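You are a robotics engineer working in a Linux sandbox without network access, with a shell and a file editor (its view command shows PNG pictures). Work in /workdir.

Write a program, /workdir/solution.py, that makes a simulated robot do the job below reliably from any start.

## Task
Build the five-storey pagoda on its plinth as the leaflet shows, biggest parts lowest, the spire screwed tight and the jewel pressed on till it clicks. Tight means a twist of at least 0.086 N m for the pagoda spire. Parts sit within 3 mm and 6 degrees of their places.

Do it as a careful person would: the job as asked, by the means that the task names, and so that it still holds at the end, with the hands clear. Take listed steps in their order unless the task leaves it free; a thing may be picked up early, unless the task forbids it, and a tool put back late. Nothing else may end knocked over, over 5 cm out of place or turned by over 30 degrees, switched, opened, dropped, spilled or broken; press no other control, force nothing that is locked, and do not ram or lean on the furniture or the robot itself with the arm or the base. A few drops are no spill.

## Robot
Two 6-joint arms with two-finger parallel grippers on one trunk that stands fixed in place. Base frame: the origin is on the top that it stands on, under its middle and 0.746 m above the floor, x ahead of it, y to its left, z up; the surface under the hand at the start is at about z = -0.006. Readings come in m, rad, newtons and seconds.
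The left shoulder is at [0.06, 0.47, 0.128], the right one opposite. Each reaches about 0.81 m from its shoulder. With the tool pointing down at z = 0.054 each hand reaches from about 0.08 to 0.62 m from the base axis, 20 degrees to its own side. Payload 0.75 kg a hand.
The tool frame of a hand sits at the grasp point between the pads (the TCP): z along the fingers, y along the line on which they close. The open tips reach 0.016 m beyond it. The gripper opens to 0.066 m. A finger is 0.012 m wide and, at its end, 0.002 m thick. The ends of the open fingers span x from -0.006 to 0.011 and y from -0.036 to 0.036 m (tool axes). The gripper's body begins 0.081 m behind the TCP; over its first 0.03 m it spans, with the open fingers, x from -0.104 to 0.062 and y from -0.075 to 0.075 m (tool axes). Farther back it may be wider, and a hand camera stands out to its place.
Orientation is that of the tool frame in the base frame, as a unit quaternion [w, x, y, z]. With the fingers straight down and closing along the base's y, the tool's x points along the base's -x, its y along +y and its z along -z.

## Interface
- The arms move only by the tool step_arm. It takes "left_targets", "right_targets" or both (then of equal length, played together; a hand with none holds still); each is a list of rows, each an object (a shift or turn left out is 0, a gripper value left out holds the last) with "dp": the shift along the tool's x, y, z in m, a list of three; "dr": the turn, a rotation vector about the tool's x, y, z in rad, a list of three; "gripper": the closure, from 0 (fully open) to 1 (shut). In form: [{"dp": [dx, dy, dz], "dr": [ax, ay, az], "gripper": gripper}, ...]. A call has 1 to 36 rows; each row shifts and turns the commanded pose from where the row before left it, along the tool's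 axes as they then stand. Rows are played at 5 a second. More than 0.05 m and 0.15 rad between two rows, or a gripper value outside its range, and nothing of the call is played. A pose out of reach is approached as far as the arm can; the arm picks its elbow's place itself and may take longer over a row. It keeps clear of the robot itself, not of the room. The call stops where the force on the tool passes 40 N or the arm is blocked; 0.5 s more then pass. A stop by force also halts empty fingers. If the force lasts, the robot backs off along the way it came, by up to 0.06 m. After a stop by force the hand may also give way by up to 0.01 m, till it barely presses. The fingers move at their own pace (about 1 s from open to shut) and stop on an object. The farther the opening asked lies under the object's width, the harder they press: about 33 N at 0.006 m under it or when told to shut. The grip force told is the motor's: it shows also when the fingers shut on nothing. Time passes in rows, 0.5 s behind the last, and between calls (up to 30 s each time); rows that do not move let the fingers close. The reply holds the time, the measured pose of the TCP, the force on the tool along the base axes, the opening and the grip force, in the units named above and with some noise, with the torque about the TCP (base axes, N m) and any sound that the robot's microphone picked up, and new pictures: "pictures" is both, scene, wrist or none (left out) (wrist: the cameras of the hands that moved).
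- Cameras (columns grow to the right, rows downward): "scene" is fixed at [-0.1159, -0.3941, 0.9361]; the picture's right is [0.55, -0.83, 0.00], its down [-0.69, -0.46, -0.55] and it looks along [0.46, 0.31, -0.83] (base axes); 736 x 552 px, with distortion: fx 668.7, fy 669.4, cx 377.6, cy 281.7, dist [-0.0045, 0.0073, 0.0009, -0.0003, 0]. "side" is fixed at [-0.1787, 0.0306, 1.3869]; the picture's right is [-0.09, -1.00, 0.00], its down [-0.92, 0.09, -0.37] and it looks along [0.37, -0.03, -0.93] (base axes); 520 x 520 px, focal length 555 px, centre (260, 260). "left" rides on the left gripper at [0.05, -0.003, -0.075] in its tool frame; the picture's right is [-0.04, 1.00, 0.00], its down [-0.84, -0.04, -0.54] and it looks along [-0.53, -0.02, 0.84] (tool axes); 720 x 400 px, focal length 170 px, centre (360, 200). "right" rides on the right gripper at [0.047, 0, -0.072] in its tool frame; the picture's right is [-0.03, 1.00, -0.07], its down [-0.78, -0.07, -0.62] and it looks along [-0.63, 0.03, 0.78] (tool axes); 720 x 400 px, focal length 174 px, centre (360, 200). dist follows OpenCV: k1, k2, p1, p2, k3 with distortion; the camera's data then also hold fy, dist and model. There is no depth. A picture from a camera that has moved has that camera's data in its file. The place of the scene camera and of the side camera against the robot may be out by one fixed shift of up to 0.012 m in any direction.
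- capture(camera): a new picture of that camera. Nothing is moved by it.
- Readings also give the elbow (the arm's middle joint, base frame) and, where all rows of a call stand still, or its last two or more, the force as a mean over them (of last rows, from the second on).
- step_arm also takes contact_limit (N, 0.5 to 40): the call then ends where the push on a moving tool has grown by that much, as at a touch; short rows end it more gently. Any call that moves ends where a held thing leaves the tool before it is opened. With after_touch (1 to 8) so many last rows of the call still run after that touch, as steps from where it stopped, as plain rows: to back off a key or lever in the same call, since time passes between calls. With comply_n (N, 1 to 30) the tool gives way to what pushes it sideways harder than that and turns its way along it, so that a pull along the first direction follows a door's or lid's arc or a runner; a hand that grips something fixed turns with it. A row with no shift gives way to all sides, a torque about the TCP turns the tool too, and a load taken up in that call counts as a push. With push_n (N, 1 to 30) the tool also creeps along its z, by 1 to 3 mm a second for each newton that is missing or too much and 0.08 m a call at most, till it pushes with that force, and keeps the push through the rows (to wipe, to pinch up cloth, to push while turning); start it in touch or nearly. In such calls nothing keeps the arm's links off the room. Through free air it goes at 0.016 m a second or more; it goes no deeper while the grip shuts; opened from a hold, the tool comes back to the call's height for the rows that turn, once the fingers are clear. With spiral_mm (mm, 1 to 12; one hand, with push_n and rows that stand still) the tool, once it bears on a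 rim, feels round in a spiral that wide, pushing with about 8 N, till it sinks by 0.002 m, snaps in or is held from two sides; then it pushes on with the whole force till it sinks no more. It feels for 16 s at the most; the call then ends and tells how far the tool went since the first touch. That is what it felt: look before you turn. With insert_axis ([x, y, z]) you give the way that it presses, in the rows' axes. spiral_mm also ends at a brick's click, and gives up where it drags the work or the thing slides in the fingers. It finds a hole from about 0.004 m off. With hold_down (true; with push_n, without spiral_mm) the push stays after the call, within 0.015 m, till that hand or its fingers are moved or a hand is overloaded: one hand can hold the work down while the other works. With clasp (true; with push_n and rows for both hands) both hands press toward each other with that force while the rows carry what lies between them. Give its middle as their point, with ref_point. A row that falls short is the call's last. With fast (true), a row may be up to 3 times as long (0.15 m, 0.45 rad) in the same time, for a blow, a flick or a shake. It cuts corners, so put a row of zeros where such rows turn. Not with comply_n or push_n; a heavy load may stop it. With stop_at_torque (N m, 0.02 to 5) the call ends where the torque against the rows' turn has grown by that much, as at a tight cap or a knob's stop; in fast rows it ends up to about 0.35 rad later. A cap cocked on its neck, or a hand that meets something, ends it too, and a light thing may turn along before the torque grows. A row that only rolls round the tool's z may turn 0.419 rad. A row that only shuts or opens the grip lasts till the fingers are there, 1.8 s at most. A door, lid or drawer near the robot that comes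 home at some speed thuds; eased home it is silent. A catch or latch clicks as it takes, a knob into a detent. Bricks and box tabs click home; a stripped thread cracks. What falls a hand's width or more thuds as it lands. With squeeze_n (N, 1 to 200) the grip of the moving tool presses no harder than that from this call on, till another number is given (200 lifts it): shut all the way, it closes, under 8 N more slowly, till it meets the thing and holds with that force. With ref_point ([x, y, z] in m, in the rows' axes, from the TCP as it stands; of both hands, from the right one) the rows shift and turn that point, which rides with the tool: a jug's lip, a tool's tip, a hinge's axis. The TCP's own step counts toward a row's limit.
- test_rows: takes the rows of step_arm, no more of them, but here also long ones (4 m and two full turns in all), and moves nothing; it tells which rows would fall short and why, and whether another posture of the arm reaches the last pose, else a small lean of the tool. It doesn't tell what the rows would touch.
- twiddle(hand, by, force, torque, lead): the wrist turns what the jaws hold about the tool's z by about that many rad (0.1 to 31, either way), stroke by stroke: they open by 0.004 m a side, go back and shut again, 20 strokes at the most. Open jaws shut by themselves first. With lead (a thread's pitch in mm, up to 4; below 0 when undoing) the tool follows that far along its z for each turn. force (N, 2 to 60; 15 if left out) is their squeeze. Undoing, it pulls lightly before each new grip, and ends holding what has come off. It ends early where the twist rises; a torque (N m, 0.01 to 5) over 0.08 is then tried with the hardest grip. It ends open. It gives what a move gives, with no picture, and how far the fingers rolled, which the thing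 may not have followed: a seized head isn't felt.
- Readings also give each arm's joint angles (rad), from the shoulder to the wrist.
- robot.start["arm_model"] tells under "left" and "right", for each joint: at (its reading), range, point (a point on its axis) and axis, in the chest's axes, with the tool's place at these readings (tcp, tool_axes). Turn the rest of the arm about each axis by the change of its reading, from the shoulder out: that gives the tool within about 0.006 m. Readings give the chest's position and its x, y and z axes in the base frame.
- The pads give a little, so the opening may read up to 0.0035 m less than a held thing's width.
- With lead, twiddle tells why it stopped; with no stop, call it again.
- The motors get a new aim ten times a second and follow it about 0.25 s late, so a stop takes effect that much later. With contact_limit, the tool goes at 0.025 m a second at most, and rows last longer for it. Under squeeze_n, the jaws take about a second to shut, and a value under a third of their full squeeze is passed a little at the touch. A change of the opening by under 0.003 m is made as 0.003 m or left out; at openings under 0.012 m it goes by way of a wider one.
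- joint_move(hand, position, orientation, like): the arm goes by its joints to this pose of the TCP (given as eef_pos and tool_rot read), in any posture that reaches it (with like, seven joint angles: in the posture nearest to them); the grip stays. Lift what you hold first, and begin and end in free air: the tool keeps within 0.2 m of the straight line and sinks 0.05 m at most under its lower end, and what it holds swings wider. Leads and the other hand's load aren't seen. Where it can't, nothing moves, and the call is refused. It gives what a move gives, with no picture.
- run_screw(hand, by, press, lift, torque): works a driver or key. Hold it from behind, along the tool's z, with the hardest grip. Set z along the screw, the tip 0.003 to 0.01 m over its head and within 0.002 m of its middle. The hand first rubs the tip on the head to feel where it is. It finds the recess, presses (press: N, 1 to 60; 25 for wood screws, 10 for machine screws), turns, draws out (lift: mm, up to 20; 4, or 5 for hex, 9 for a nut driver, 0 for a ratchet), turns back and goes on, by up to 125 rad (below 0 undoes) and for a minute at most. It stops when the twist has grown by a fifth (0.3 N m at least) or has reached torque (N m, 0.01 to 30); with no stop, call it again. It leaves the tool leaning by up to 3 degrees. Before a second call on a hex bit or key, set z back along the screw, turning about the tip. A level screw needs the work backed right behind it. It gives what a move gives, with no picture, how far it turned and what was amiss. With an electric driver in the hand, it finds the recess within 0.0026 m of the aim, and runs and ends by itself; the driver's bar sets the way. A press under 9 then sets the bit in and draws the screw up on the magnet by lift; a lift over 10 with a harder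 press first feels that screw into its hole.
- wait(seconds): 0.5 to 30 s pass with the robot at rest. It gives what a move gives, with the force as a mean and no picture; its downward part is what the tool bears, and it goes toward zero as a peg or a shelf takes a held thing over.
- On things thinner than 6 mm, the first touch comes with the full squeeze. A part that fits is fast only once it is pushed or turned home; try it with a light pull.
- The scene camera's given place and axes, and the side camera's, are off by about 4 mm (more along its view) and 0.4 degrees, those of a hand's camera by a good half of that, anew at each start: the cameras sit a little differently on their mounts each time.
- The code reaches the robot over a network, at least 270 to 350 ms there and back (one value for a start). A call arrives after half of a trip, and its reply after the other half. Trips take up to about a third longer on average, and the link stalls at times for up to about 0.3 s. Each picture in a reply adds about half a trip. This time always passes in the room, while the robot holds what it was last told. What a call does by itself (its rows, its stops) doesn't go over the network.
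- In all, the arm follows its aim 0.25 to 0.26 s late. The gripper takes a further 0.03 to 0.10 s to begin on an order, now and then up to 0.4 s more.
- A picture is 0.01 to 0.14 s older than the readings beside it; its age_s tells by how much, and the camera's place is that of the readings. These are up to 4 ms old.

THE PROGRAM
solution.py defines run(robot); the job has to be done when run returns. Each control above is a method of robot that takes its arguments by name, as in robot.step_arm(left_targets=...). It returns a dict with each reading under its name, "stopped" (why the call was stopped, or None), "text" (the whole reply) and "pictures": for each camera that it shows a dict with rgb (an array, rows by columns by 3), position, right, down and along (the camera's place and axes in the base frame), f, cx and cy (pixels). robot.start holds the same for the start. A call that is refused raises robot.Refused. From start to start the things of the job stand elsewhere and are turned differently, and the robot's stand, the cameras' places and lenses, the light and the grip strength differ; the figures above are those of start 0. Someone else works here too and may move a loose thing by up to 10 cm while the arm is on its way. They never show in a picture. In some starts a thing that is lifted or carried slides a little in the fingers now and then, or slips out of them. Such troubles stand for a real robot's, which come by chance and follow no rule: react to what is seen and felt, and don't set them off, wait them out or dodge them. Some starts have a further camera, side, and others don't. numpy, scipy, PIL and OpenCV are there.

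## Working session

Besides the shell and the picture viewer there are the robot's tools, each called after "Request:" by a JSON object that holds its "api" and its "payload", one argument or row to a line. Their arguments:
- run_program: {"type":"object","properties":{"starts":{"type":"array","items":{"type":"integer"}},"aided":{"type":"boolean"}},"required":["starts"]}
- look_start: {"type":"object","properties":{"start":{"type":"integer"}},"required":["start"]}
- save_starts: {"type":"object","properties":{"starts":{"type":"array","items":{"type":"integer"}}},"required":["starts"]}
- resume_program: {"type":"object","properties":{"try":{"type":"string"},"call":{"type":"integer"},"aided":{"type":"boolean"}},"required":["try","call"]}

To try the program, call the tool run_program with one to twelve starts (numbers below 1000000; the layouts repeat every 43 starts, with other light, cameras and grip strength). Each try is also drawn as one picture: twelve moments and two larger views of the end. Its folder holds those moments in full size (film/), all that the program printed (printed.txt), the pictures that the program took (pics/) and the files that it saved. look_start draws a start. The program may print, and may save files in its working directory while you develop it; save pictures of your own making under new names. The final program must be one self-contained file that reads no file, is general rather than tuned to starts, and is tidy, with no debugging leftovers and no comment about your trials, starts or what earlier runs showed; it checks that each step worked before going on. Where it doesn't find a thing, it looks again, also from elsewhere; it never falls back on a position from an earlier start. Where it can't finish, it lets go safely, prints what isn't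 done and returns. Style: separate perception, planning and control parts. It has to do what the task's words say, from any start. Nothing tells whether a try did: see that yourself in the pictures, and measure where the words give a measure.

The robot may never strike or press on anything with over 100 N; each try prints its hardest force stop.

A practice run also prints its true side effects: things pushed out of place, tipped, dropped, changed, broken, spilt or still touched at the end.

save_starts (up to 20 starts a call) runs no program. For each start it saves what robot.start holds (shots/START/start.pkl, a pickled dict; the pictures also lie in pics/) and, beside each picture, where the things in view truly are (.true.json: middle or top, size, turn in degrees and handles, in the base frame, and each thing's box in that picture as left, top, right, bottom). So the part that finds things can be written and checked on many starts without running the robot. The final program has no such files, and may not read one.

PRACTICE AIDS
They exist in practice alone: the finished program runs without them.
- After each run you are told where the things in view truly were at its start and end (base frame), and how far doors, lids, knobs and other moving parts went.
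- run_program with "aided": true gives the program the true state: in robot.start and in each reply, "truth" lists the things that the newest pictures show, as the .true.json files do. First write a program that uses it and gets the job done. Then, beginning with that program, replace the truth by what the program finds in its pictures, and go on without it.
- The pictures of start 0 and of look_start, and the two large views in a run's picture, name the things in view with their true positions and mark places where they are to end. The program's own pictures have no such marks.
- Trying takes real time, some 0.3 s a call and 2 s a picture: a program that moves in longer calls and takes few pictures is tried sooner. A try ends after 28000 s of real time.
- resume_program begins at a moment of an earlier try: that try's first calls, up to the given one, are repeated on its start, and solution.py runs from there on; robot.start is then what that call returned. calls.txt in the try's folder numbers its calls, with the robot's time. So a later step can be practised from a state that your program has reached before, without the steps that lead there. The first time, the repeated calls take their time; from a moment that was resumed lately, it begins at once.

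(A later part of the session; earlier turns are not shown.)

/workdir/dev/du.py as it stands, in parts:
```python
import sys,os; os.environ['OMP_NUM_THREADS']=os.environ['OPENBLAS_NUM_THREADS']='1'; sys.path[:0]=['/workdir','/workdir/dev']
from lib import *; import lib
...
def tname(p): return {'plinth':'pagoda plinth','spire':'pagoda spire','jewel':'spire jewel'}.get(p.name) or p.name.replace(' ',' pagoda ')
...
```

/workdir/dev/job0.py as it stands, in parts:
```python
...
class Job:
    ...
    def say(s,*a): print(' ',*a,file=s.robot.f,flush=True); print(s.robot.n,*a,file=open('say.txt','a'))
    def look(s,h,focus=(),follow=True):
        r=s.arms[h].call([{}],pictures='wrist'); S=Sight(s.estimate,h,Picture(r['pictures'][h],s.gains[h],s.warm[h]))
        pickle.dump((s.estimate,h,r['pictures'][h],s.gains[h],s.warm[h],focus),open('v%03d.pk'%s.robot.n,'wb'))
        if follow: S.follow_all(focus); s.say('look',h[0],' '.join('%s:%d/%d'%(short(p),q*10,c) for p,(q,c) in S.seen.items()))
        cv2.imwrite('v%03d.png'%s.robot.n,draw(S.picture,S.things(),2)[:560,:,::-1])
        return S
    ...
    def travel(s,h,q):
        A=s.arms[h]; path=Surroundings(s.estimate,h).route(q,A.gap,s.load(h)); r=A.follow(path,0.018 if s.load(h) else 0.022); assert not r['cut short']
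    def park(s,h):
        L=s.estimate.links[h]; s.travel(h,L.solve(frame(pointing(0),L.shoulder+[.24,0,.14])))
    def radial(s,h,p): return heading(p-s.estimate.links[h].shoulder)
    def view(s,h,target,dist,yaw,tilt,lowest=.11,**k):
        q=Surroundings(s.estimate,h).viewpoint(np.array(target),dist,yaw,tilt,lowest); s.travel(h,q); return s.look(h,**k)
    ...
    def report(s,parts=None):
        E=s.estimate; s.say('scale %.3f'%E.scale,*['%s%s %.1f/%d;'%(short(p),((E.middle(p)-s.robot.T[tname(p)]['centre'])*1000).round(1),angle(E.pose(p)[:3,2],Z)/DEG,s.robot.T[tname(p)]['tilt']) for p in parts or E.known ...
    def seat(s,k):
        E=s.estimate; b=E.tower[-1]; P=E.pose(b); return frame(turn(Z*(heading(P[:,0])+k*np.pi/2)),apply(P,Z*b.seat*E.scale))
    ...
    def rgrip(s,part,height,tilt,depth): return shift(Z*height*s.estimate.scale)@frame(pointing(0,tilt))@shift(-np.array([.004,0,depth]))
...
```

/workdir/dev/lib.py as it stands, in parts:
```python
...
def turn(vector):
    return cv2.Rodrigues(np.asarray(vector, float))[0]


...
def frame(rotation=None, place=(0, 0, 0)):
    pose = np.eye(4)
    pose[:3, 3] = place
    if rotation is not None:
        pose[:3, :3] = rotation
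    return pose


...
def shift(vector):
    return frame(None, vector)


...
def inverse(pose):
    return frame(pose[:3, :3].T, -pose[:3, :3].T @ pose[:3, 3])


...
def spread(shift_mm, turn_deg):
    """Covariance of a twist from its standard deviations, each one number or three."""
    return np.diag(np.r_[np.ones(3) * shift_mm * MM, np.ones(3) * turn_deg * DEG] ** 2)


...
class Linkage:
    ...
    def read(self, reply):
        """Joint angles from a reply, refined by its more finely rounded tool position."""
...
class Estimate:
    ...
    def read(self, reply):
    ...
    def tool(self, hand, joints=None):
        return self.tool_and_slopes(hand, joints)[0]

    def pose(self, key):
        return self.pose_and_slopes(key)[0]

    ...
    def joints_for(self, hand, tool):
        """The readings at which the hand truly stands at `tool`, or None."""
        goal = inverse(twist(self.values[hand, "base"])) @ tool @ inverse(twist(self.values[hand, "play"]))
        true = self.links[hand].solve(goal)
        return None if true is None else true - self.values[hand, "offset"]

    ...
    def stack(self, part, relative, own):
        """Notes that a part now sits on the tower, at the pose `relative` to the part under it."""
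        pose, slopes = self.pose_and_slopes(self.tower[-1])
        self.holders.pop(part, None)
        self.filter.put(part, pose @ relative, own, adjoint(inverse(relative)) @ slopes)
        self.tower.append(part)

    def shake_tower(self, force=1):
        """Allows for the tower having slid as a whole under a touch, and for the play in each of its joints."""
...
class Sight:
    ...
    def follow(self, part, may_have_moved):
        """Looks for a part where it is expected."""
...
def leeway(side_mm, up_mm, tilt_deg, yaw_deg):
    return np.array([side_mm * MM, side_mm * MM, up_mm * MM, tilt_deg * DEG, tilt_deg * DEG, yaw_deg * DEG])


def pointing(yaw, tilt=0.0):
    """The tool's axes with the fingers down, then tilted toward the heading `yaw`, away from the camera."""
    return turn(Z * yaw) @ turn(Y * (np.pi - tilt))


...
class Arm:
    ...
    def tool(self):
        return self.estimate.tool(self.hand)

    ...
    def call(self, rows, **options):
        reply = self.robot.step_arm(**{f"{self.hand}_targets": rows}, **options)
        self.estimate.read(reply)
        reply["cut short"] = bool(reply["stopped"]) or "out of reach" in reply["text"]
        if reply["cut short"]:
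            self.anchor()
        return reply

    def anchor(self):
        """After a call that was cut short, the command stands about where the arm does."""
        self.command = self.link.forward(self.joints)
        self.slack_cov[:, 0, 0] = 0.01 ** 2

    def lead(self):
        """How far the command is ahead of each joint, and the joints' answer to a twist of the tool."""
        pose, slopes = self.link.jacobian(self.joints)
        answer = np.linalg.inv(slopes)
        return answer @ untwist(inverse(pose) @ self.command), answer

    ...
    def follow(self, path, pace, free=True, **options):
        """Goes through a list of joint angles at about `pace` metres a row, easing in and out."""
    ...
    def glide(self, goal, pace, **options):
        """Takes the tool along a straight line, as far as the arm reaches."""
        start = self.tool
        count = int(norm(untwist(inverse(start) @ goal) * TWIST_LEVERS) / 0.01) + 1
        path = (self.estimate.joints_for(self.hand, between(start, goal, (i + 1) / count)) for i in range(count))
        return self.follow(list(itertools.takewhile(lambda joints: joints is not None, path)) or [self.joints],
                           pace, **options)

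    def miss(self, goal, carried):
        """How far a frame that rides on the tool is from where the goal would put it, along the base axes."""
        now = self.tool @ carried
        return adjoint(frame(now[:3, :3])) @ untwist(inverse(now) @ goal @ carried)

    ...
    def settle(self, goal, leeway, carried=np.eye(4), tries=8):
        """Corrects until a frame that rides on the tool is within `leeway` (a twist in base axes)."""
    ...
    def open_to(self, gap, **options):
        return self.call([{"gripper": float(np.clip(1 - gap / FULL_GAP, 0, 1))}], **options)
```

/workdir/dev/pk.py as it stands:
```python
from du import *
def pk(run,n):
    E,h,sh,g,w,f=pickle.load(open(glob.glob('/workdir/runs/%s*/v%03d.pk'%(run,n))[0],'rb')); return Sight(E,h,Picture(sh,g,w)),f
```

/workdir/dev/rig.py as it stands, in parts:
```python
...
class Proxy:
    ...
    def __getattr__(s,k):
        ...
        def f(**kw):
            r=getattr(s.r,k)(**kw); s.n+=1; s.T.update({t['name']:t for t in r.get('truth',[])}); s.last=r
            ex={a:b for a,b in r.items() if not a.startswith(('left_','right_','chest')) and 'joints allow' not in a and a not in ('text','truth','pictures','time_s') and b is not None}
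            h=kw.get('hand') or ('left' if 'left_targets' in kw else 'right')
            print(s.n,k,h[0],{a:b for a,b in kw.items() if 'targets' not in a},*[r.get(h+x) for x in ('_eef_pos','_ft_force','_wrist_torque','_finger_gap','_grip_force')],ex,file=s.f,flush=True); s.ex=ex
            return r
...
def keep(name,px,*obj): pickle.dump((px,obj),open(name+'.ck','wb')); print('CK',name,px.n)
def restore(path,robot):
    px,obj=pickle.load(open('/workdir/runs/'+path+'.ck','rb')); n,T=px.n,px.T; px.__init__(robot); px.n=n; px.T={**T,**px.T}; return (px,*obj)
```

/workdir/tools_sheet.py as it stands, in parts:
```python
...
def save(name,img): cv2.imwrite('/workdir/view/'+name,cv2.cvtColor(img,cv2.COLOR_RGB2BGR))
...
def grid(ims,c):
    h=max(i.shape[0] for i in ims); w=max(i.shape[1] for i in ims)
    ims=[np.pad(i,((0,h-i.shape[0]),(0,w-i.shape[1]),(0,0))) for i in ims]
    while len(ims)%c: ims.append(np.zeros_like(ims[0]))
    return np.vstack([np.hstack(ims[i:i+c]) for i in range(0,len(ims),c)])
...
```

```bash
cd /workdir; cut -c1-200 runs/017_start0/say.txt; ls runs/017_start0/*.png; python3 - <<'P'
import sys; sys.path.insert(0,'dev')
from pk import *
ims=[]
fs=sorted(glob.glob('runs/017_start0/v*.png'))
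for f in fs[-8:]: ims.append(rd(f)[0:400,560:880])
save('a.png',grid(ims,4))
P
```

```text
406 look r 
408 look r sp:8/0
408 scale 0.996 sp[-1.8 -2.5  4. ] 93.5/94;
408 [-0.21  0.98 -0.06]
410 look r sp:7/0
410 scale 0.996 sp[-2.1 -2.4  4.3] 93.4/94;
410 [-0.21  0.98 -0.06]
410 [(np.float64(0.7527140331493994), -45, 2, np.float64(0.6666666666666666)), (np.float64(0.7619881364902725), -45, 2, np.float64(0.8333333333333333)), (np.float64(0.7669071931075729), -45, 2, np.flo
414 look r sp:9/2
416 look r sp:9/0
416 scale 0.996 sp[-1.9 -2.4  4.2] 93.6/94;
418 at grip True [-0.3   0.1  -0.49  0.14  1.32 -0.09]
419 gap 16.0
421 look r sp:9/0
421 in hand [-0.41  1.17  0.29 15.18  7.39  0.03] 16.0
421 scale 0.996 sp[-1.4 -2.5  3.9] 93.2/95;
425 look r ro4:8/0 sp:8/2 ro0:9/0
425 in hand [ 0.07  0.99  0.29 12.13 -0.53 -4.73]
428 look r ro4:8/2 sp:9/0
428 scale 0.996 sp[-0.7 -2.3  5. ] 0.2/1; ro4[-0.5 -2.9  3.9] 0.3/0;
428 in hand [ 0.18  0.93  0.33 11.09 -2.27 -5.8 ]
431 look l sp:8/3
431 in hand [ 0.37  0.89  1.11 10.89 -1.51 -6.23]
431 scale 0.996 sp[-1.  -2.2  5.9] 0.2/1; ro4[-0.5 -2.9  3.9] 0.3/0;
433 down 14 [-0.06  0.38 13.93  2.79 -5.05  1.07] [1.0, 4.5, 0.4] {}
434 down 12 [-0.13  0.08 11.17  0.65 -3.86  1.48] [0.9, 6.3, 0.0] {}
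435 down 10 [ 0.03  0.53 11.08  3.17 -4.83  1.38] [1.3, 5.3, 0.3] {}
436 down 8 [-0.09  0.07  7.69  1.39 -4.3  -1.34] [1.5, 5.1, 1.4] {}
437 down 6 [ 0.06  0.44  7.19  1.72 -4.53  0.87] [0.8, 5.2, 1.0] {}
438 down 4 [-0.09  0.29  5.07  1.73 -4.68 -1.28] [0.8, 5.1, 1.9] {}
439 down 2 [ 0.06 -0.14  5.1   6.16 -7.08 -0.03] [1.4, 5.8, 3.1] {}
440 look r ro4:8/0 sp:8/0
441 look l 
441 scale 0.996 sp[-1.8 -2.4  5.1] 0.6/1; ro4[-0.5 -2.9  2.9] 0.3/1;
runs/017_start0/film.png
runs/017_start0/v406.png
runs/017_start0/v408.png
runs/017_start0/v410.png
runs/017_start0/v414.png
runs/017_start0/v416.png
runs/017_start0/v421.png
runs/017_start0/v425.png
runs/017_start0/v428.png
runs/017_start0/v431.png
runs/017_start0/v440.png
runs/017_start0/v441.png
```

View /workdir/view/a.png

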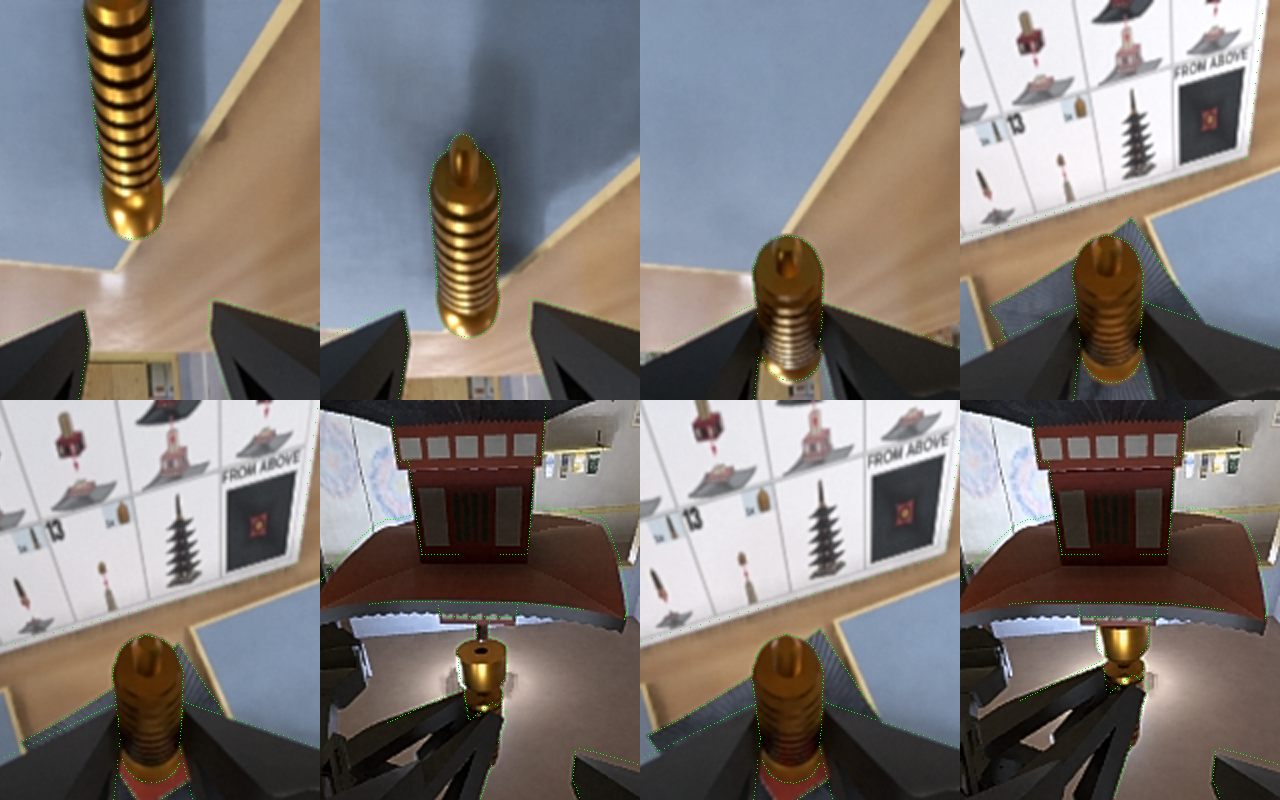

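```bash
cd /workdir
cat > solution.py <<'P'
import sys; sys.path.insert(0,'/workdir/dev')
from job0 import *
def run(robot):
    px,s,k=restore('017_start0/set',robot); E=s.estimate; h='right'; A=s.arms[h]; part=SPIRE; b=E.tower[-1]
    def tr(): s.say('   T',*[(px.T[tname(p)]['centre'],px.T[tname(p)]['yaw'],px.T[tname(p)]['tilt']) for p in (PLINTH,b,part)],{a:v for a,v in px.T[tname(part)].items() if a not in('centre','yaw','tilt','name','box','size')})
    A.open_to(.03); E.shake_tower(); E.stack(part,shift(Z*(b.seat*E.scale+.003)),spread([.3,.3,2],[1,1,90])); A.glide(A.tool@shift(-Z*.04),.006); A.glide(shift(Z*.04)@A.tool,.008)
    p=s.seat(0)[:3,3]+Z*.01; s.view('left',p,.17,s.radial('left',p),35*DEG,focus=[part]); s.report([part,b]); tr()
    g=s.rgrip(part,.026,0,.008); ax=lambda yaw,z=0: shift(Z*z)@frame(turn(Z*yaw),E.pose(part)[:3,3])@g; y0=s.radial(h,p)
    s.travel(h,E.joints_for(h,ax(y0,.06))); s.look(h,[part]); A.glide(ax(y0,.003),.006); A.settle(ax(y0),leeway(.6,1,.7,2)); s.look(h,[part]); tr()
    keep('top',px,s,g,y0)
    for i in range(8):
        r=px.twiddle(hand=h,by=3.14,lead=1.0); E.read(r); A.anchor(); s.say('TW',r['time_s'],px.ex,A.miss(ax(y0),np.eye(4))*1000,r[h+'_wrist_torque'],A.gap); s.look('left',[part]); tr()
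        if i==0: s.say(r['text'])
        if r['stopped']: break
P
```

```text
(no output)
```

Request:
{"api": "resume_program", "payload": {
  "try": "017_start0",
  "call": 441,
  "aided": true
}}

```text
start 0: the program crashed; ended at 1048 s after 6 calls; force stops 0; side effects: none; picture: runs/018_start0/film.png
truly, at the start (base frame, m): pagoda plinth middle [0.313, -0.065, 0.008], turned -89.0 degrees; biggest pagoda storey middle [0.258, -0.268, 0.028], turned -180.0 degrees; biggest pagoda roof middle [0.491, 0.251, 0.011], turned -149.0 degrees; big pagoda storey middle [0.357, -0.465, 0.022], turned -5.0 degrees; big pagoda roof middle [0.453, 0.077, 0.011], turned 79.0 degrees; medium pagoda storey middle [0.229, -0.181, 0.025], turned -161.0 degrees; medium pagoda roof middle [0.328, 0.123, 0.011], turned 92.0 degrees; small pagoda storey middle [0.302, -0.363, 0.025], turned -31.0 degrees; small pagoda roof middle [0.342, 0.278, 0.011], turned -4.0 degrees; smallest pagoda storey middle [0.322, -0.23, 0.026], turned -98.0 degrees; smallest pagoda roof middle [0.398, -0.247, 0.01], turned 67.0 degrees; pagoda spire middle [0.41, -0.352, 0.009], turned -177.0 degrees; spire jewel middle [0.208, -0.38, 0.01], turned 172.0 degrees; storey board middle [0.319, -0.31, 0.001], turned -99.0 degrees; roof board middle [0.404, 0.175, -0.002], turned -103.0 degrees
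truly, at the end (base frame, m): pagoda plinth middle [0.313, -0.065, 0.008], turned -89.0 degrees; biggest pagoda roof middle [0.314, -0.065, 0.051], turned -178.0 degrees; big pagoda roof middle [0.314, -0.064, 0.09], turned 2.0 degrees; medium pagoda roof middle [0.314, -0.065, 0.129], turned 92.0 degrees; small pagoda roof middle [0.314, -0.065, 0.167], turned -87.0 degrees; smallest pagoda roof middle [0.314, -0.065, 0.206], turned 93.0 degrees; pagoda spire middle [0.314, -0.065, 0.252], turned 137.0 degrees; spire jewel middle [0.208, -0.38, 0.01], turned 172.0 degrees; pagoda leaflet middle [0.607, -0.155, 0.126], turned -102.0 degrees; roof board middle [0.404, 0.175, -0.002], turned -103.0 degrees; storey board middle [0.319, -0.31, 0.001], turned -99.0 degrees
Traceback (most recent call last):
  File "solution.py", line 9, in run
    s.travel(h,E.joints_for(h,ax(y0,.06))); s.look(h,[part]); A.glide(ax(y0,.003),.006); A.settle(ax(y0),leeway(.6,1,.7,2)); s.look(h,[part]); tr()
    ~~~~~~~~^^^^^^^^^^^^^^^^^^^^^^^^^^^^^^
  File "/workdir/dev/job0.py", line 17, in travel
    A=s.arms[h]; path=Surroundings(s.estimate,h).route(q,A.gap,s.load(h)); r=A.follow(path,0.018 if s.load(h) else 0.022); assert not r['cut short']
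                      ~~~~~~~~~~~~~~~~~~~~~~~~~~~~~~~~^^^^^^^^^^^^^^^^^^^
  File "/workdir/dev/lib.py", line 985, in route
    ends = self.clearance(start, gap, load), self.clearance(goal, gap, load)
                                             ~~~~~~~~~~~~~~^^^^^^^^^^^^^^^^^
  File "/workdir/dev/lib.py", line 966, in clearance
    tool, pivots, _ = self.link.chain(joints + estimate.values[self.hand, "offset"])
                                      ~~~~~~~^~~~~~~~~~~~~~~~~~~~~~~~~~~~~~~~~~~~~~
TypeError: unsupported operand type(s) for +: 'NoneType' and 'float'
```

```bash
cd /workdir && sed -i 's/s.travel(h,E.joints_for(h,ax(y0,.06)))/s.travel(h,E.joints_for(h,ax(y0,.005)@shift(X*.06)))/' solution.py; cat runs/018_start0/say.txt | cut -c1-400
```

```text
447 look l ro4:7/7 sp:7/0
447 scale 0.996 sp[-2.5 -3.   4.5] 0.4/0; ro4[-2.3 -3.1  4.3] 0.3/0;
447    T ([0.313, -0.065, 0.008], -89.0, 0) ([0.314, -0.065, 0.206], 93.0, 0) ([0.314, -0.065, 0.252], 137.0, 0) {'foot_top_z': [0.218, 0.287]}
```

Request:
{"api": "resume_program", "payload": {
  "try": "017_start0",
  "call": 441,
  "aided": true
}}

```text
start 0: the program ran to its end; ended at 1108 s after 22 calls; force stops 0; side effects: none; picture: runs/019_start0/film.png
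truly, at the start (base frame, m): pagoda plinth middle [0.313, -0.065, 0.008], turned -89.0 degrees; biggest pagoda storey middle [0.258, -0.268, 0.028], turned -180.0 degrees; biggest pagoda roof middle [0.491, 0.251, 0.011], turned -149.0 degrees; big pagoda storey middle [0.357, -0.465, 0.022], turned -5.0 degrees; big pagoda roof middle [0.453, 0.077, 0.011], turned 79.0 degrees; medium pagoda storey middle [0.229, -0.181, 0.025], turned -161.0 degrees; medium pagoda roof middle [0.328, 0.123, 0.011], turned 92.0 degrees; small pagoda storey middle [0.302, -0.363, 0.025], turned -31.0 degrees; small pagoda roof middle [0.342, 0.278, 0.011], turned -4.0 degrees; smallest pagoda storey middle [0.322, -0.23, 0.026], turned -98.0 degrees; smallest pagoda roof middle [0.398, -0.247, 0.01], turned 67.0 degrees; pagoda spire middle [0.41, -0.352, 0.009], turned -177.0 degrees; spire jewel middle [0.208, -0.38, 0.01], turned 172.0 degrees; storey board middle [0.319, -0.31, 0.001], turned -99.0 degrees; roof board middle [0.404, 0.175, -0.002], turned -103.0 degrees
truly, at the end (base frame, m): pagoda plinth middle [0.313, -0.065, 0.008], turned -89.0 degrees; biggest pagoda roof middle [0.313, -0.065, 0.051], turned -179.0 degrees; big pagoda roof middle [0.313, -0.064, 0.09], turned 0.0 degrees; medium pagoda roof middle [0.313, -0.064, 0.129], turned 88.0 degrees; small pagoda roof middle [0.313, -0.065, 0.167], turned -93.0 degrees; smallest pagoda roof middle [0.313, -0.065, 0.206], turned 85.0 degrees; pagoda spire middle [0.313, -0.065, 0.252], turned 82.0 degrees; spire jewel middle [0.208, -0.38, 0.01], turned 172.0 degrees; roof board middle [0.404, 0.175, -0.002], turned -103.0 degrees; storey board middle [0.319, -0.31, 0.001], turned -99.0 degrees; pagoda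 leaflet middle [0.607, -0.155, 0.126], turned -102.0 degrees
CK top 461
```

```bash
cd /workdir; cat runs/019_start0/say.txt | cut -c1-700 | grep -v "^left_\|^chest\|^right_"; tail -n 16 runs/019_start0/trace.txt | cut -c1-160; python3 - <<'P'
import sys; sys.path.insert(0,'dev')
from pk import *
ims=[]
fs=sorted(glob.glob('runs/019_start0/v*.png'))
for f in fs[-4:]: ims.append(rd(f)[0:500,500:940])
save('a.png',grid(ims,4)[:,:,:])
P
```

```text
447 look l ro4:7/7 sp:8/0
447 scale 0.996 sp[-2.6 -3.1  4.3] 0.5/0; ro4[-2.3 -3.4  4.3] 0.3/0;
447    T ([0.313, -0.065, 0.008], -89.0, 0) ([0.314, -0.065, 0.206], 93.0, 0) ([0.314, -0.065, 0.252], 137.0, 0) {'foot_top_z': [0.218, 0.287]}
450 look r ro4:9/3 ro0:9/0 pl:10/1 sp:9/0
461 look r ro4:9/3 sp:8/5 ro0:9/0
461    T ([0.313, -0.065, 0.008], -89.0, 0) ([0.314, -0.065, 0.206], 93.0, 0) ([0.314, -0.065, 0.252], 137.0, 0) {'foot_top_z': [0.218, 0.287]}
462 TW 1106.9 {'stopped': 'the grip shut on nothing', 'fingers rolled': 1.012, 'strokes': 2} [  32.7   -22.04    1.38   11.55   36.73 1711.98] [0.04, -0.07, 0.03] 0.0
463 look l sp:8/2
463    T ([0.313, -0.065, 0.008], -89.0, 0) ([0.313, -0.065, 0.206], 85.0, 0) ([0.313, -0.065, 0.252], 82.0, 0) {'foot_top_z': [0.218, 0.286]}
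463 time_s: 1106.9
fingers rolled: 1.012
strokes: 2
stopped: the grip shut on nothing
left_joint angles: [0.642, 0.66, 0.0, 0.71, 1.29, 1.592, -1.36]
left_elbow: [0.2451, 0.3309, 0.328]
right_eef_pos: [0.2802, -0.0374, 0.2508]
right_tool_rot: [0.001, 0.358, 0.934, -0.005]
right_ft_force: [-0.6, 0.7, 1.0]
right_mean force: [-0.15, 0.3, 0.05]
right_wrist_torque: [0.04, -0.07, 0.03]
right_finger_gap: 0.0
right_grip_force: 25.7
right_joint angles: [1.101, 0.527, 0.0, 0.728, -0.002, 1.895, 1.831]
right_elbow: [0.1518, -0.29, 0.3571]
chest position: [-0.0, 0.0, 0.128]
chest axes: [[1.0, 0.0, 0.0], [0.0, 1.0, 0.0], [0.0, 0.0, 1.0]]
fingers rolled: 1.012
strokes: 2
stopped: the grip shut on nothing
```

View /workdir/view/a.png

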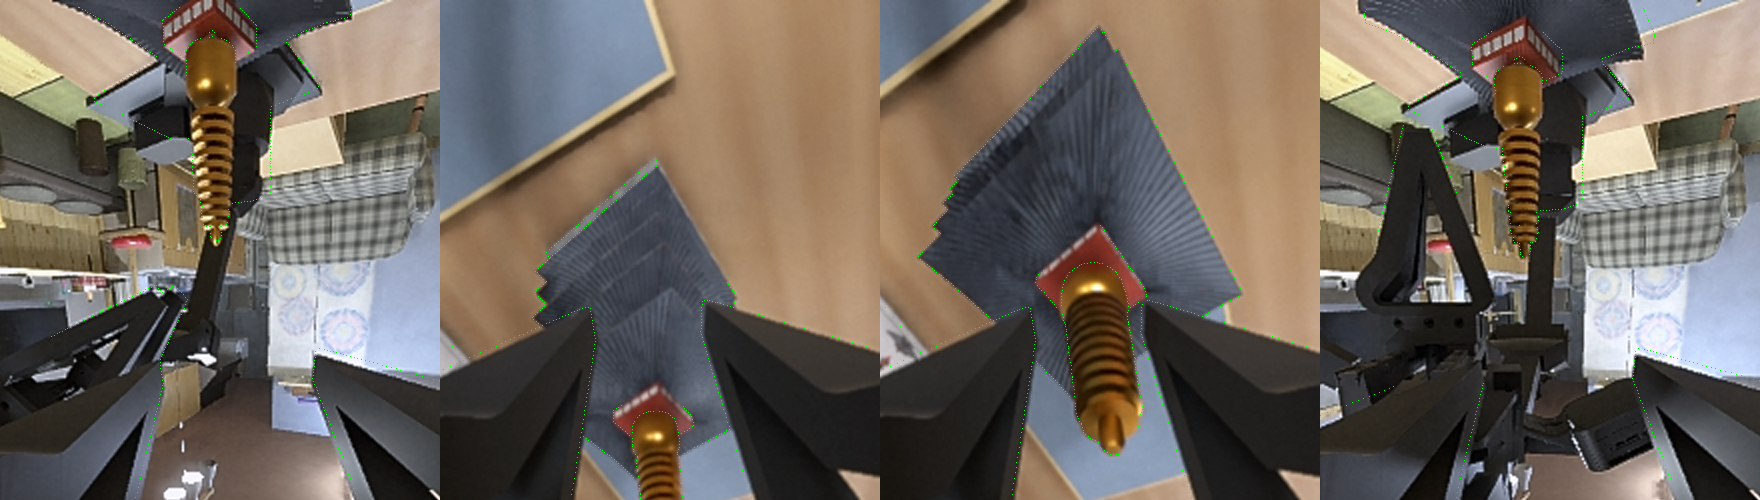

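```bash
cd /workdir && cat > solution.py <<'P'
import sys; sys.path.insert(0,'/workdir/dev')
from job0 import *
def run(robot):
    px,s,g,y0=restore('019_start0/top',robot); E=s.estimate; h='right'; A=s.arms[h]; part=SPIRE; b=ROOFS[4]
    def tr():
        px.capture(camera='scene'); return [(px.T[tname(p)]['yaw'],px.T[tname(p)]['tilt']) for p in (PLINTH,b,part)],px.T[tname(part)]['centre'],px.T[tname(part)]['foot_top_z']
    s.park('left'); P=E.pose(part)[:3,3].copy()
    ax=lambda yaw,z=0: shift(Z*z)@frame(turn(Z*yaw),P)@g
    for i in range(10):
        A.glide(ax(y0),.02); A.glide(ax(y0+75*DEG),.02); A.settle(ax(y0+75*DEG),leeway(.8,1,1,2),tries=3); A.open_to(0,squeeze_n=15)
        for a in (25,-25,-75):
            r=A.glide(ax(y0+a*DEG,-.0007),.02,free=False); tq=np.mean([A.call([{}])[h+'_wrist_torque'] for _ in range(3)]+[r[h+'_wrist_torque']],0)
            s.say(i,a,A.miss(ax(y0+a*DEG),inverse(g))*1000,r[h+'_ft_force'],(tq*1000).round(),'lead %.1f'%(A.lead()[0][5]*1000),A.gap,px.ex,*(tr() if a==-75 else ()))
        A.open_to(.03); keep('s%d'%i,px,s,g,y0)
        if abs(px.T[tname(PLINTH)]['yaw']+89)>5: break
P
```

```text
(no output)
```

Request:
{"api": "resume_program", "payload": {
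  "try": "019_start0",
  "call": 461,
  "aided": true
}}

```text
start 0: the program ran to its end; ended at 1418 s after 186 calls; force stops 0; side effects: none; picture: runs/020_start0/film.png
truly, at the start (base frame, m): pagoda plinth middle [0.313, -0.065, 0.008], turned -89.0 degrees; biggest pagoda storey middle [0.258, -0.268, 0.028], turned -180.0 degrees; biggest pagoda roof middle [0.491, 0.251, 0.011], turned -149.0 degrees; big pagoda storey middle [0.357, -0.465, 0.022], turned -5.0 degrees; big pagoda roof middle [0.453, 0.077, 0.011], turned 79.0 degrees; medium pagoda storey middle [0.229, -0.181, 0.025], turned -161.0 degrees; medium pagoda roof middle [0.328, 0.123, 0.011], turned 92.0 degrees; small pagoda storey middle [0.302, -0.363, 0.025], turned -31.0 degrees; small pagoda roof middle [0.342, 0.278, 0.011], turned -4.0 degrees; smallest pagoda storey middle [0.322, -0.23, 0.026], turned -98.0 degrees; smallest pagoda roof middle [0.398, -0.247, 0.01], turned 67.0 degrees; pagoda spire middle [0.41, -0.352, 0.009], turned -177.0 degrees; spire jewel middle [0.208, -0.38, 0.01], turned 172.0 degrees; storey board middle [0.319, -0.31, 0.001], turned -99.0 degrees; roof board middle [0.404, 0.175, -0.002], turned -103.0 degrees
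truly, at the end (base frame, m): pagoda plinth middle [0.313, -0.065, 0.008], turned -89.0 degrees; biggest pagoda roof middle [0.313, -0.065, 0.051], turned 178.0 degrees; big pagoda roof middle [0.313, -0.064, 0.09], turned -2.0 degrees; medium pagoda roof middle [0.313, -0.065, 0.129], turned 84.0 degrees; small pagoda roof middle [0.314, -0.065, 0.168], turned -95.0 degrees; smallest pagoda storey middle [0.313, -0.065, 0.202], turned -9.0 degrees; smallest pagoda roof middle [0.314, -0.065, 0.207], turned 81.0 degrees; pagoda spire middle [0.313, -0.065, 0.25], turned -98.0 degrees; spire jewel middle [0.208, -0.38, 0.01], turned 172.0 degrees; pagoda leaflet middle [0.607, -0.155, 0.126], turned -102.0 degrees; storey board middle [0.319, -0.31, 0.001], turned -99.0 degrees; roof board middle [0.404, 0.175, -0.002], turned -103.0 degrees
CK s0 482
CK s1 500
CK s2 520
CK s3 537
CK s4 554
CK s5 574
CK s6 594
CK s7 611
CK s8 630
CK s9 647
```

```bash
cd /workdir; cat runs/020_start0/say.txt | cut -c1-260
```

```text
472 0 25 [ 0.54  1.38  1.58  2.08 -3.77 -4.46] [-2.2, -2.5, 0.0] [  5. -15.  28.] lead 9.0 0.0168 {}
476 0 -25 [ 1.04  1.17  1.23  4.42 -5.17 -5.42] [-2.3, -3.3, 0.1] [ 25. -35.  28.] lead 8.6 0.0168 {}
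481 0 -75 [ 0.34  0.38  1.79  0.78 -2.95 -3.78] [1.8, 3.2, 1.5] [-40.  70.  15.] lead 7.7 0.0168 {} [(-89.0, 0), (85.0, 0), (-10.0, 0)] [0.314, -0.065, 0.252] [0.218, 0.286]
490 1 25 [-0.12  1.3   0.86  0.67  1.36 -0.92] [-3.2, -4.2, 0.0] [ 0.  5. -2.] lead 5.5 0.0168 {}
494 1 -25 [-0.19  0.14  1.11  0.91  2.22 -0.31] [-2.4, -1.6, 1.2] [ 25. -38.  17.] lead 3.5 0.0168 {}
499 1 -75 [-1.06 -0.3   1.26 -4.31 -2.04 -3.67] [1.4, 2.9, 2.3] [-78.  -8.  32.] lead 9.3 0.0168 {} [(-89.0, 0), (83.0, 1), (-159.0, 1)] [0.315, -0.065, 0.252] [0.218, 0.286]
510 2 25 [ 0.04  2.49 -2.02  0.46 -0.85  2.29] [-2.3, -2.4, 0.9] [-8. 53. 10.] lead 3.7 0.0164 {}
514 2 -25 [-0.58  0.02 -1.47 -1.81  0.83 -4.22] [-2.6, -3.4, 1.3] [15. 28. 10.] lead 8.5 0.0164 {}
519 2 -75 [-1.26  0.73 -1.51 -2.66  3.38  1.62] [2.0, 4.4, 4.2] [-28.  95.  20.] lead 4.4 0.0164 {} [(-89.0, 0), (82.0, 1), (53.0, 1)] [0.316, -0.066, 0.252] [0.217, 0.286]
527 3 25 [-1.37 -0.33 -0.46 -3.3   3.92 -0.91] [-3.1, -6.0, 0.6] [ 53. -10.  10.] lead 5.9 0.0166 {}
531 3 -25 [ 0.06  0.94 -0.16  0.46 -0.65 -4.06] [0.7, 1.4, -0.2] [70. 30.  8.] lead 8.4 0.0166 {}
536 3 -75 [-0.82  0.41 -0.27 -4.46  0.07 -1.02] [1.1, 2.2, -0.2] [ 88. -70.   0.] lead 6.7 0.0166 {} [(-89.0, 0), (82.0, 1), (-95.0, 1)] [0.314, -0.065, 0.251] [0.217, 0.286]
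544 4 25 [-0.07  1.06  0.63  2.1  -4.16  5.27] [-1.3, -0.2, -1.2] [-5. 15. 35.] lead -0.3 0.0166 {}
548 4 -25 [-0.86  0.7   0.94  0.65 -0.96  2.35] [-2.1, -2.5, 0.5] [85. 18. 30.] lead 3.3 0.0166 {}
553 4 -75 [-1.42  1.95  0.4  -0.76  2.5   5.23] [0.3, 1.5, -0.4] [-30.  85.  42.] lead 2.3 0.0166 {} [(-89.0, 0), (82.0, 1), (116.0, 1)] [0.316, -0.067, 0.252] [0.217, 0.286]
564 5 25 [-0.57 -0.13  0.67 -1.66 -1.43 -3.96] [1.0, 2.6, 3.9] [-118.   50.   22.] lead 8.4 0.0166 {}
568 5 -25 [-1.01  1.24  0.69 -1.34  0.59  6.19] [-1.1, 0.9, -0.2] [118.  28.  30.] lead 0.3 0.0166 {}
573 5 -75 [-0.37 -0.24  0.78 -0.81  0.15  1.04] [3.6, 5.2, 2.5] [-122.   38.   22.] lead 2.7 0.0166 {} [(-89.0, 0), (81.0, 0), (-33.0, 0)] [0.314, -0.064, 0.251] [0.217, 0.285]
584 6 25 [-0.41  0.47 -0.12 -0.09 -2.91  5.23] [-0.5, 0.0, 1.1] [-90.  38.  30.] lead -0.3 0.0166 {}
588 6 -25 [-0.69  1.99 -0.62 -3.16 -0.75  3.91] [-0.1, -0.9, 0.1] [122. -35.  10.] lead 3.2 0.0166 {}
593 6 -75 [-0.04  0.37  0.31 -6.83 -0.41  5.18] [0.4, 1.9, 0.5] [-15. -12.  18.] lead -0.6 0.0166 {} [(-89.0, 0), (81.0, 0), (177.0, 0)] [0.314, -0.065, 0.25] [0.216, 0.285]
601 7 25 [-0.21  0.43  0.49  3.98 -0.82 -7.07] [-1.0, -0.6, -0.4] [-58.  32.  38.] lead 11.0 0.0166 {}
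605 7 -25 [-0.64 -0.14  0.44 -2.81  1.42 -4.04] [3.1, 5.2, 3.5] [-125.   68.   35.] lead 8.4 0.0166 {}
610 7 -75 [-0.98  0.65  0.28 -2.12 -1.31 -3.19] [2.2, 3.3, 1.6] [-135.   50.   12.] lead 9.4 0.0166 {} [(-89.0, 0), (81.0, 1), (27.0, 1)] [0.315, -0.065, 0.25] [0.216, 0.285]
620 8 25 [-0.54  1.25  0.52  0.76 -3.12  6.14] [0.1, 1.6, 0.8] [-108.   50.   30.] lead -0.3 0.0166 {}
624 8 -25 [-0.48  0.65 -0.16 -2.66  1.52 -2.42] [0.9, 1.7, 1.5] [-45.  88.  53.] lead 6.9 0.0166 {}
629 8 -75 [-0.69  1.11  0.38 -3.36 -0.35  3.69] [2.3, 2.0, 0.7] [15. 55. 45.] lead 2.3 0.0164 {} [(-89.0, 0), (78.0, 0), (-99.0, 0)] [0.314, -0.065, 0.25] [0.216, 0.284]
637 9 25 [ 0.09  0.43 -0.26 -0.09  2.35 -5.89] [-3.3, -4.0, -1.1] [ 48. -88.  95.] lead 9.0 0.0164 {}
641 9 -25 [-0.35 -0.35  0.42 -4.58  0.24 -4.64] [-0.3, -0.9, 0.3] [-20. -42.  98.] lead 8.3 0.0166 {}
646 9 -75 [-0.39  1.25  0.67 -2.59 -1.23 -3.47] [0.8, 1.3, -1.1] [107. -40.  70.] lead 9.1 0.0166 {} [(-89.0, 0), (78.0, 0), (-101.0, 0)] [0.313, -0.065, 0.25] [0.216, 0.284]
```

```bash
cd /workdir
python3 - <<'P'
s=open('dev/rig.py').read()
s=s.replace("r=getattr(s.r,k)(**kw);","t0=time.time(); r=getattr(s.r,k)(**kw); t1=time.time(); tt='[%.1f+%.1f]'%(t0-s.__dict__.get('t',t0),t1-t0); s.t=t1;").replace("print(s.n,k,h[0],","print(s.n,tt,r.get('time_s'),k[:4],h[0],len(kw.get(h+'_targets',[])),")
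open('dev/rig.py','w').write(s)
P
cat > solution.py <<'P'
import sys; sys.path.insert(0,'/workdir/dev')
from job0 import *
def run(robot):
    px,s,g,y0=restore('019_start0/top',robot); E=s.estimate; h='right'; A=s.arms[h]; part=SPIRE; b=ROOFS[4]
    def tr():
        px.capture(camera='scene'); return [(px.T[tname(p)]['yaw'],px.T[tname(p)]['tilt']) for p in (PLINTH,b,part)],px.T[tname(part)]['centre'],px.T[tname(PLINTH)]['centre']
    s.park('left'); P=E.pose(part)[:3,3].copy(); A.open_to(.034)
    ax=lambda yaw,t,z=0: shift(Z*z)@frame(turn(Z*(y0+yaw*DEG)),P)@s.rgrip(part,.026,t*DEG,.008)
    arc=lambda a,c,t,z=0,**k: A.follow([E.joints_for(h,ax(y,t,z)) for y in np.linspace(a,c,int(abs(a-c)/3)+2)[1:]],**k)
    tq=lambda r: (np.mean([A.call([{}])[h+'_wrist_torque'] for _ in range(2)]+[r[h+'_wrist_torque']],0)*1000).round()
    now=0
    for t,w in [(30,60)]*3+[(0,125)]*3:
        if t==0 and now==-60: arc(now,0,30,pace=.02); now=0
        if now==0: A.glide(ax(0,t/2),.02); A.glide(ax(0,t),.02)
        arc(now,w,t,pace=.03); A.settle(ax(w,t),leeway(1,1,1.5,2),tries=3); A.open_to(0,squeeze_n=15)
        for a,c in ((w,0),(0,-w)):
            r=arc(a,c,t,-.0007,pace=.02,free=False); s.say(t,c,A.miss(ax(c,t),np.eye(4))*1000,r[h+'_ft_force'],tq(r),A.gap,px.ex,*tr())
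        A.open_to(.034); now=-w
    arc(now,125,0,pace=.03); A.settle(ax(125,0),leeway(1,1,1.5,2),tries=3); A.open_to(0,squeeze_n=200); arc(125,-30,0,pace=.02,free=False)
    for a in range(-30,-125,-6):
        r=arc(a,a-6,0,-.0005,pace=.02,free=False); s.say(a-6,r[h+'_ft_force'],tq(r),A.gap,px.ex,*tr())
        if abs(px.T[tname(PLINTH)]['yaw']+89)>8: break
    A.open_to(.034); s.say(*tr())
P
```

```text
(no output)
```

Request:
{"api": "resume_program", "payload": {
  "try": "019_start0",
  "call": 461,
  "aided": true
}}

```text
start 0: the program crashed; ended at 1225 s after 61 calls; force stops 0; side effects: none; picture: runs/021_start0/film.png
truly, at the start (base frame, m): pagoda plinth middle [0.313, -0.065, 0.008], turned -89.0 degrees; biggest pagoda storey middle [0.258, -0.268, 0.028], turned -180.0 degrees; biggest pagoda roof middle [0.491, 0.251, 0.011], turned -149.0 degrees; big pagoda storey middle [0.357, -0.465, 0.022], turned -5.0 degrees; big pagoda roof middle [0.453, 0.077, 0.011], turned 79.0 degrees; medium pagoda storey middle [0.229, -0.181, 0.025], turned -161.0 degrees; medium pagoda roof middle [0.328, 0.123, 0.011], turned 92.0 degrees; small pagoda storey middle [0.302, -0.363, 0.025], turned -31.0 degrees; small pagoda roof middle [0.342, 0.278, 0.011], turned -4.0 degrees; smallest pagoda storey middle [0.322, -0.23, 0.026], turned -98.0 degrees; smallest pagoda roof middle [0.398, -0.247, 0.01], turned 67.0 degrees; pagoda spire middle [0.41, -0.352, 0.009], turned -177.0 degrees; spire jewel middle [0.208, -0.38, 0.01], turned 172.0 degrees; storey board middle [0.319, -0.31, 0.001], turned -99.0 degrees; roof board middle [0.404, 0.175, -0.002], turned -103.0 degrees
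truly, at the end (base frame, m): pagoda plinth middle [0.313, -0.065, 0.008], turned -89.0 degrees; biggest pagoda roof middle [0.313, -0.065, 0.051], turned 180.0 degrees; big pagoda roof middle [0.313, -0.065, 0.09], turned -2.0 degrees; medium pagoda roof middle [0.313, -0.065, 0.129], turned 85.0 degrees; small pagoda roof middle [0.313, -0.065, 0.167], turned -95.0 degrees; smallest pagoda roof middle [0.313, -0.065, 0.206], turned 82.0 degrees; pagoda spire middle [0.313, -0.065, 0.251], turned -111.0 degrees; pagoda leaflet middle [0.607, -0.155, 0.126], turned -102.0 degrees; storey board middle [0.319, -0.31, 0.001], turned -99.0 degrees; roof board middle [0.404, 0.175, -0.002], turned -103.0 degrees
Traceback (most recent call last):
  File "solution.py", line 15, in run
    arc(now,w,t,pace=.03); A.settle(ax(w,t),leeway(1,1,1.5,2),tries=3); A.open_to(0,squeeze_n=15)
    ~~~^^^^^^^^^^^^^^^^^^
  File "solution.py", line 9, in <lambda>
    arc=lambda a,c,t,z=0,**k: A.follow([E.joints_for(h,ax(y,t,z)) for y in np.linspace(a,c,int(abs(a-c)/3)+2)[1:]],**k)
                              ~~~~~~~~^^^^^^^^^^^^^^^^^^^^^^^^^^^^^^^^^^^^^^^^^^^^^^^^^^^^^^^^^^^^^^^^^^^^^^^^^^^^^^^^^
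  File "/workdir/dev/lib.py", line 1124, in follow
    return self.play([self.link.forward(aim) for aim in targets + ways * self.slack],
           ~~~~~~~~~^^^^^^^^^^^^^^^^^^^^^^^^^^^^^^^^^^^^^^^^^^^^^^^^^^^^^^^^^^^^^^^^^
  File "/workdir/dev/lib.py", line 1091, in play
    reply = self.call(rows[first:first + 36], **options)
  File "/workdir/dev/lib.py", line 1065, in call
    reply = self.robot.step_arm(**{f"{self.hand}_targets": rows}, **options)
  File "/workdir/dev/rig.py", line 11, in f
    t0=time.time(); r=getattr(s.r,k)(**kw); t1=time.time(); tt='[%.1f+%.1f]'%(t0-s.__dict__.get('t',t0),t1-t0); s.t=t1; s.n+=1; s.T.update({t['name']:t for t in r.get('truth',[])}); s.last=r
                      ~~~~~~~~~~~~~~^^^^^^
Refused: row 20 steps farther than a row can; nothing moved
```

```bash
cd /workdir; cat runs/021_start0/say.txt | cut -c1-230; head -24 runs/021_start0/trace.txt | cut -c1-60
```

```text
474 30 0 [  1.19  -1.81   0.39   3.94  -3.1  -12.48] [1.2, 2.2, -0.5] [ 17. -27.  47.] 0.0166 {} [(-89.0, 0), (89.0, 1), (77.0, 1)] [0.313, -0.062, 0.253] [0.313, -0.065, 0.008]
478 30 -60 [  2.54  -1.56   0.59   3.17  -2.29 -12.17] [-1.4, -3.5, 0.0] [ 67. -33.  70.] 0.0166 {} [(-89.0, 0), (86.0, 1), (17.0, 1)] [0.311, -0.063, 0.253] [0.313, -0.065, 0.008]
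488 30 0 [  2.05  -0.28  -1.42  -2.61   6.69 -19.33] [1.0, 0.6, 2.9] [-70. -23.  17.] 0.0166 {} [(-89.0, 0), (86.0, 0), (-42.0, 0)] [0.312, -0.063, 0.252] [0.313, -0.065, 0.008]
492 30 -60 [  2.22  -1.22  -1.06  -6.27   7.1  -13.1 ] [-0.9, -4.1, 1.0] [  7. -10.  77.] 0.0166 {} [(-89.0, 0), (85.0, 0), (-103.0, 0)] [0.313, -0.063, 0.252] [0.313, -0.065, 0.008]
502 30 0 [  1.59  -1.31   0.    -4.38   6.75 -12.73] [2.6, 1.9, 1.7] [-80.  10.  40.] 0.0168 {} [(-89.0, 0), (85.0, 1), (-163.0, 1)] [0.313, -0.062, 0.252] [0.313, -0.065, 0.008]
506 30 -60 [ 2.59 -1.19  0.18 -2.64 -0.77 -8.77] [0.1, -3.9, -0.1] [ 87. -17.  63.] 0.0168 {} [(-89.0, 0), (85.0, 0), (136.0, 0)] [0.312, -0.063, 0.252] [0.313, -0.065, 0.008]
516 0 0 [ 0.74 -0.24 -1.06  1.58  1.88 -4.36] [-3.1, -4.8, -3.3] [30.  3. 10.] 0.0166 {} [(-89.0, 0), (82.0, 1), (12.0, 1)] [0.314, -0.063, 0.253] [0.313, -0.065, 0.008]
520 0 -125 [ 1.54 -1.17  0.91 -2.4   2.87 -8.21] [4.1, 5.0, 2.1] [-100.   37.   13.] 0.0166 {} [(-89.0, 0), (81.0, 0), (-112.0, 0)] [0.313, -0.065, 0.251] [0.313, -0.065, 0.008]
462 [0.0+33.4] 1088.4 step l 36 {} [0.3506, 0.4688, 0.2908] 
463 [0.0+14.0] 1091.6 step l 12 {} [0.298, 0.4702, 0.267] [2
464 [0.0+4.2] 1092.6 step r 1 {} [0.3053, -0.0551, 0.2505] [
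465 [0.0+19.3] 1096.2 step r 14 {} [0.3054, -0.0566, 0.2494]
466 [0.0+10.3] 1099.5 step r 12 {} [0.3089, -0.061, 0.2479] 
467 [0.0+3.3] 1103.5 step r 16 {} [0.3098, -0.0638, 0.2531] 
468 [0.0+1.0] 1104.7 step r 2 {} [0.3121, -0.0635, 0.2542] [
469 [0.0+0.9] 1105.9 step r 2 {} [0.3126, -0.0632, 0.2557] [
470 [0.0+4.9] 1108.0 step r 1 {'squeeze_n': 15} [0.3125, -0.
471 [0.0+29.0] 1113.6 step r 24 {} [0.3102, -0.0613, 0.2543]
472 [0.0+4.0] 1114.6 step r 1 {} [0.3102, -0.0613, 0.2543] [
473 [0.0+3.9] 1115.6 step r 1 {} [0.3102, -0.0613, 0.2543] [
474 [0.0+1.9] None capt r 0 {'camera': 'scene'} None None No
  30 0 [  1.19  -1.81   0.39   3.94  -3.1  -12.48] [1.2, 2.2
475 [0.0+29.8] 1121.6 step r 24 {} [0.3075, -0.0613, 0.2506]
476 [0.0+4.4] 1122.7 step r 1 {} [0.3075, -0.0613, 0.2506] [
477 [0.0+4.1] 1123.7 step r 1 {} [0.3075, -0.0613, 0.2506] [
478 [0.0+1.8] None capt r 0 {'camera': 'scene'} None None No
  30 -60 [  2.54  -1.56   0.59   3.17  -2.29 -12.17] [-1.4, 
479 [0.0+3.8] 1125.3 step r 1 {} [0.3069, -0.0601, 0.251] [-
480 [0.0+5.2] 1132.4 step r 31 {} [0.3137, -0.0628, 0.2569] 
481 [0.0+1.0] 1133.6 step r 2 {} [0.3133, -0.0631, 0.2574] [
482 [0.0+0.9] 1134.8 step r 2 {} [0.3131, -0.0632, 0.2581] [
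483 [0.0+0.9] 1136.1 step r 2 {} [0.3132, -0.0632, 0.2581] [
```

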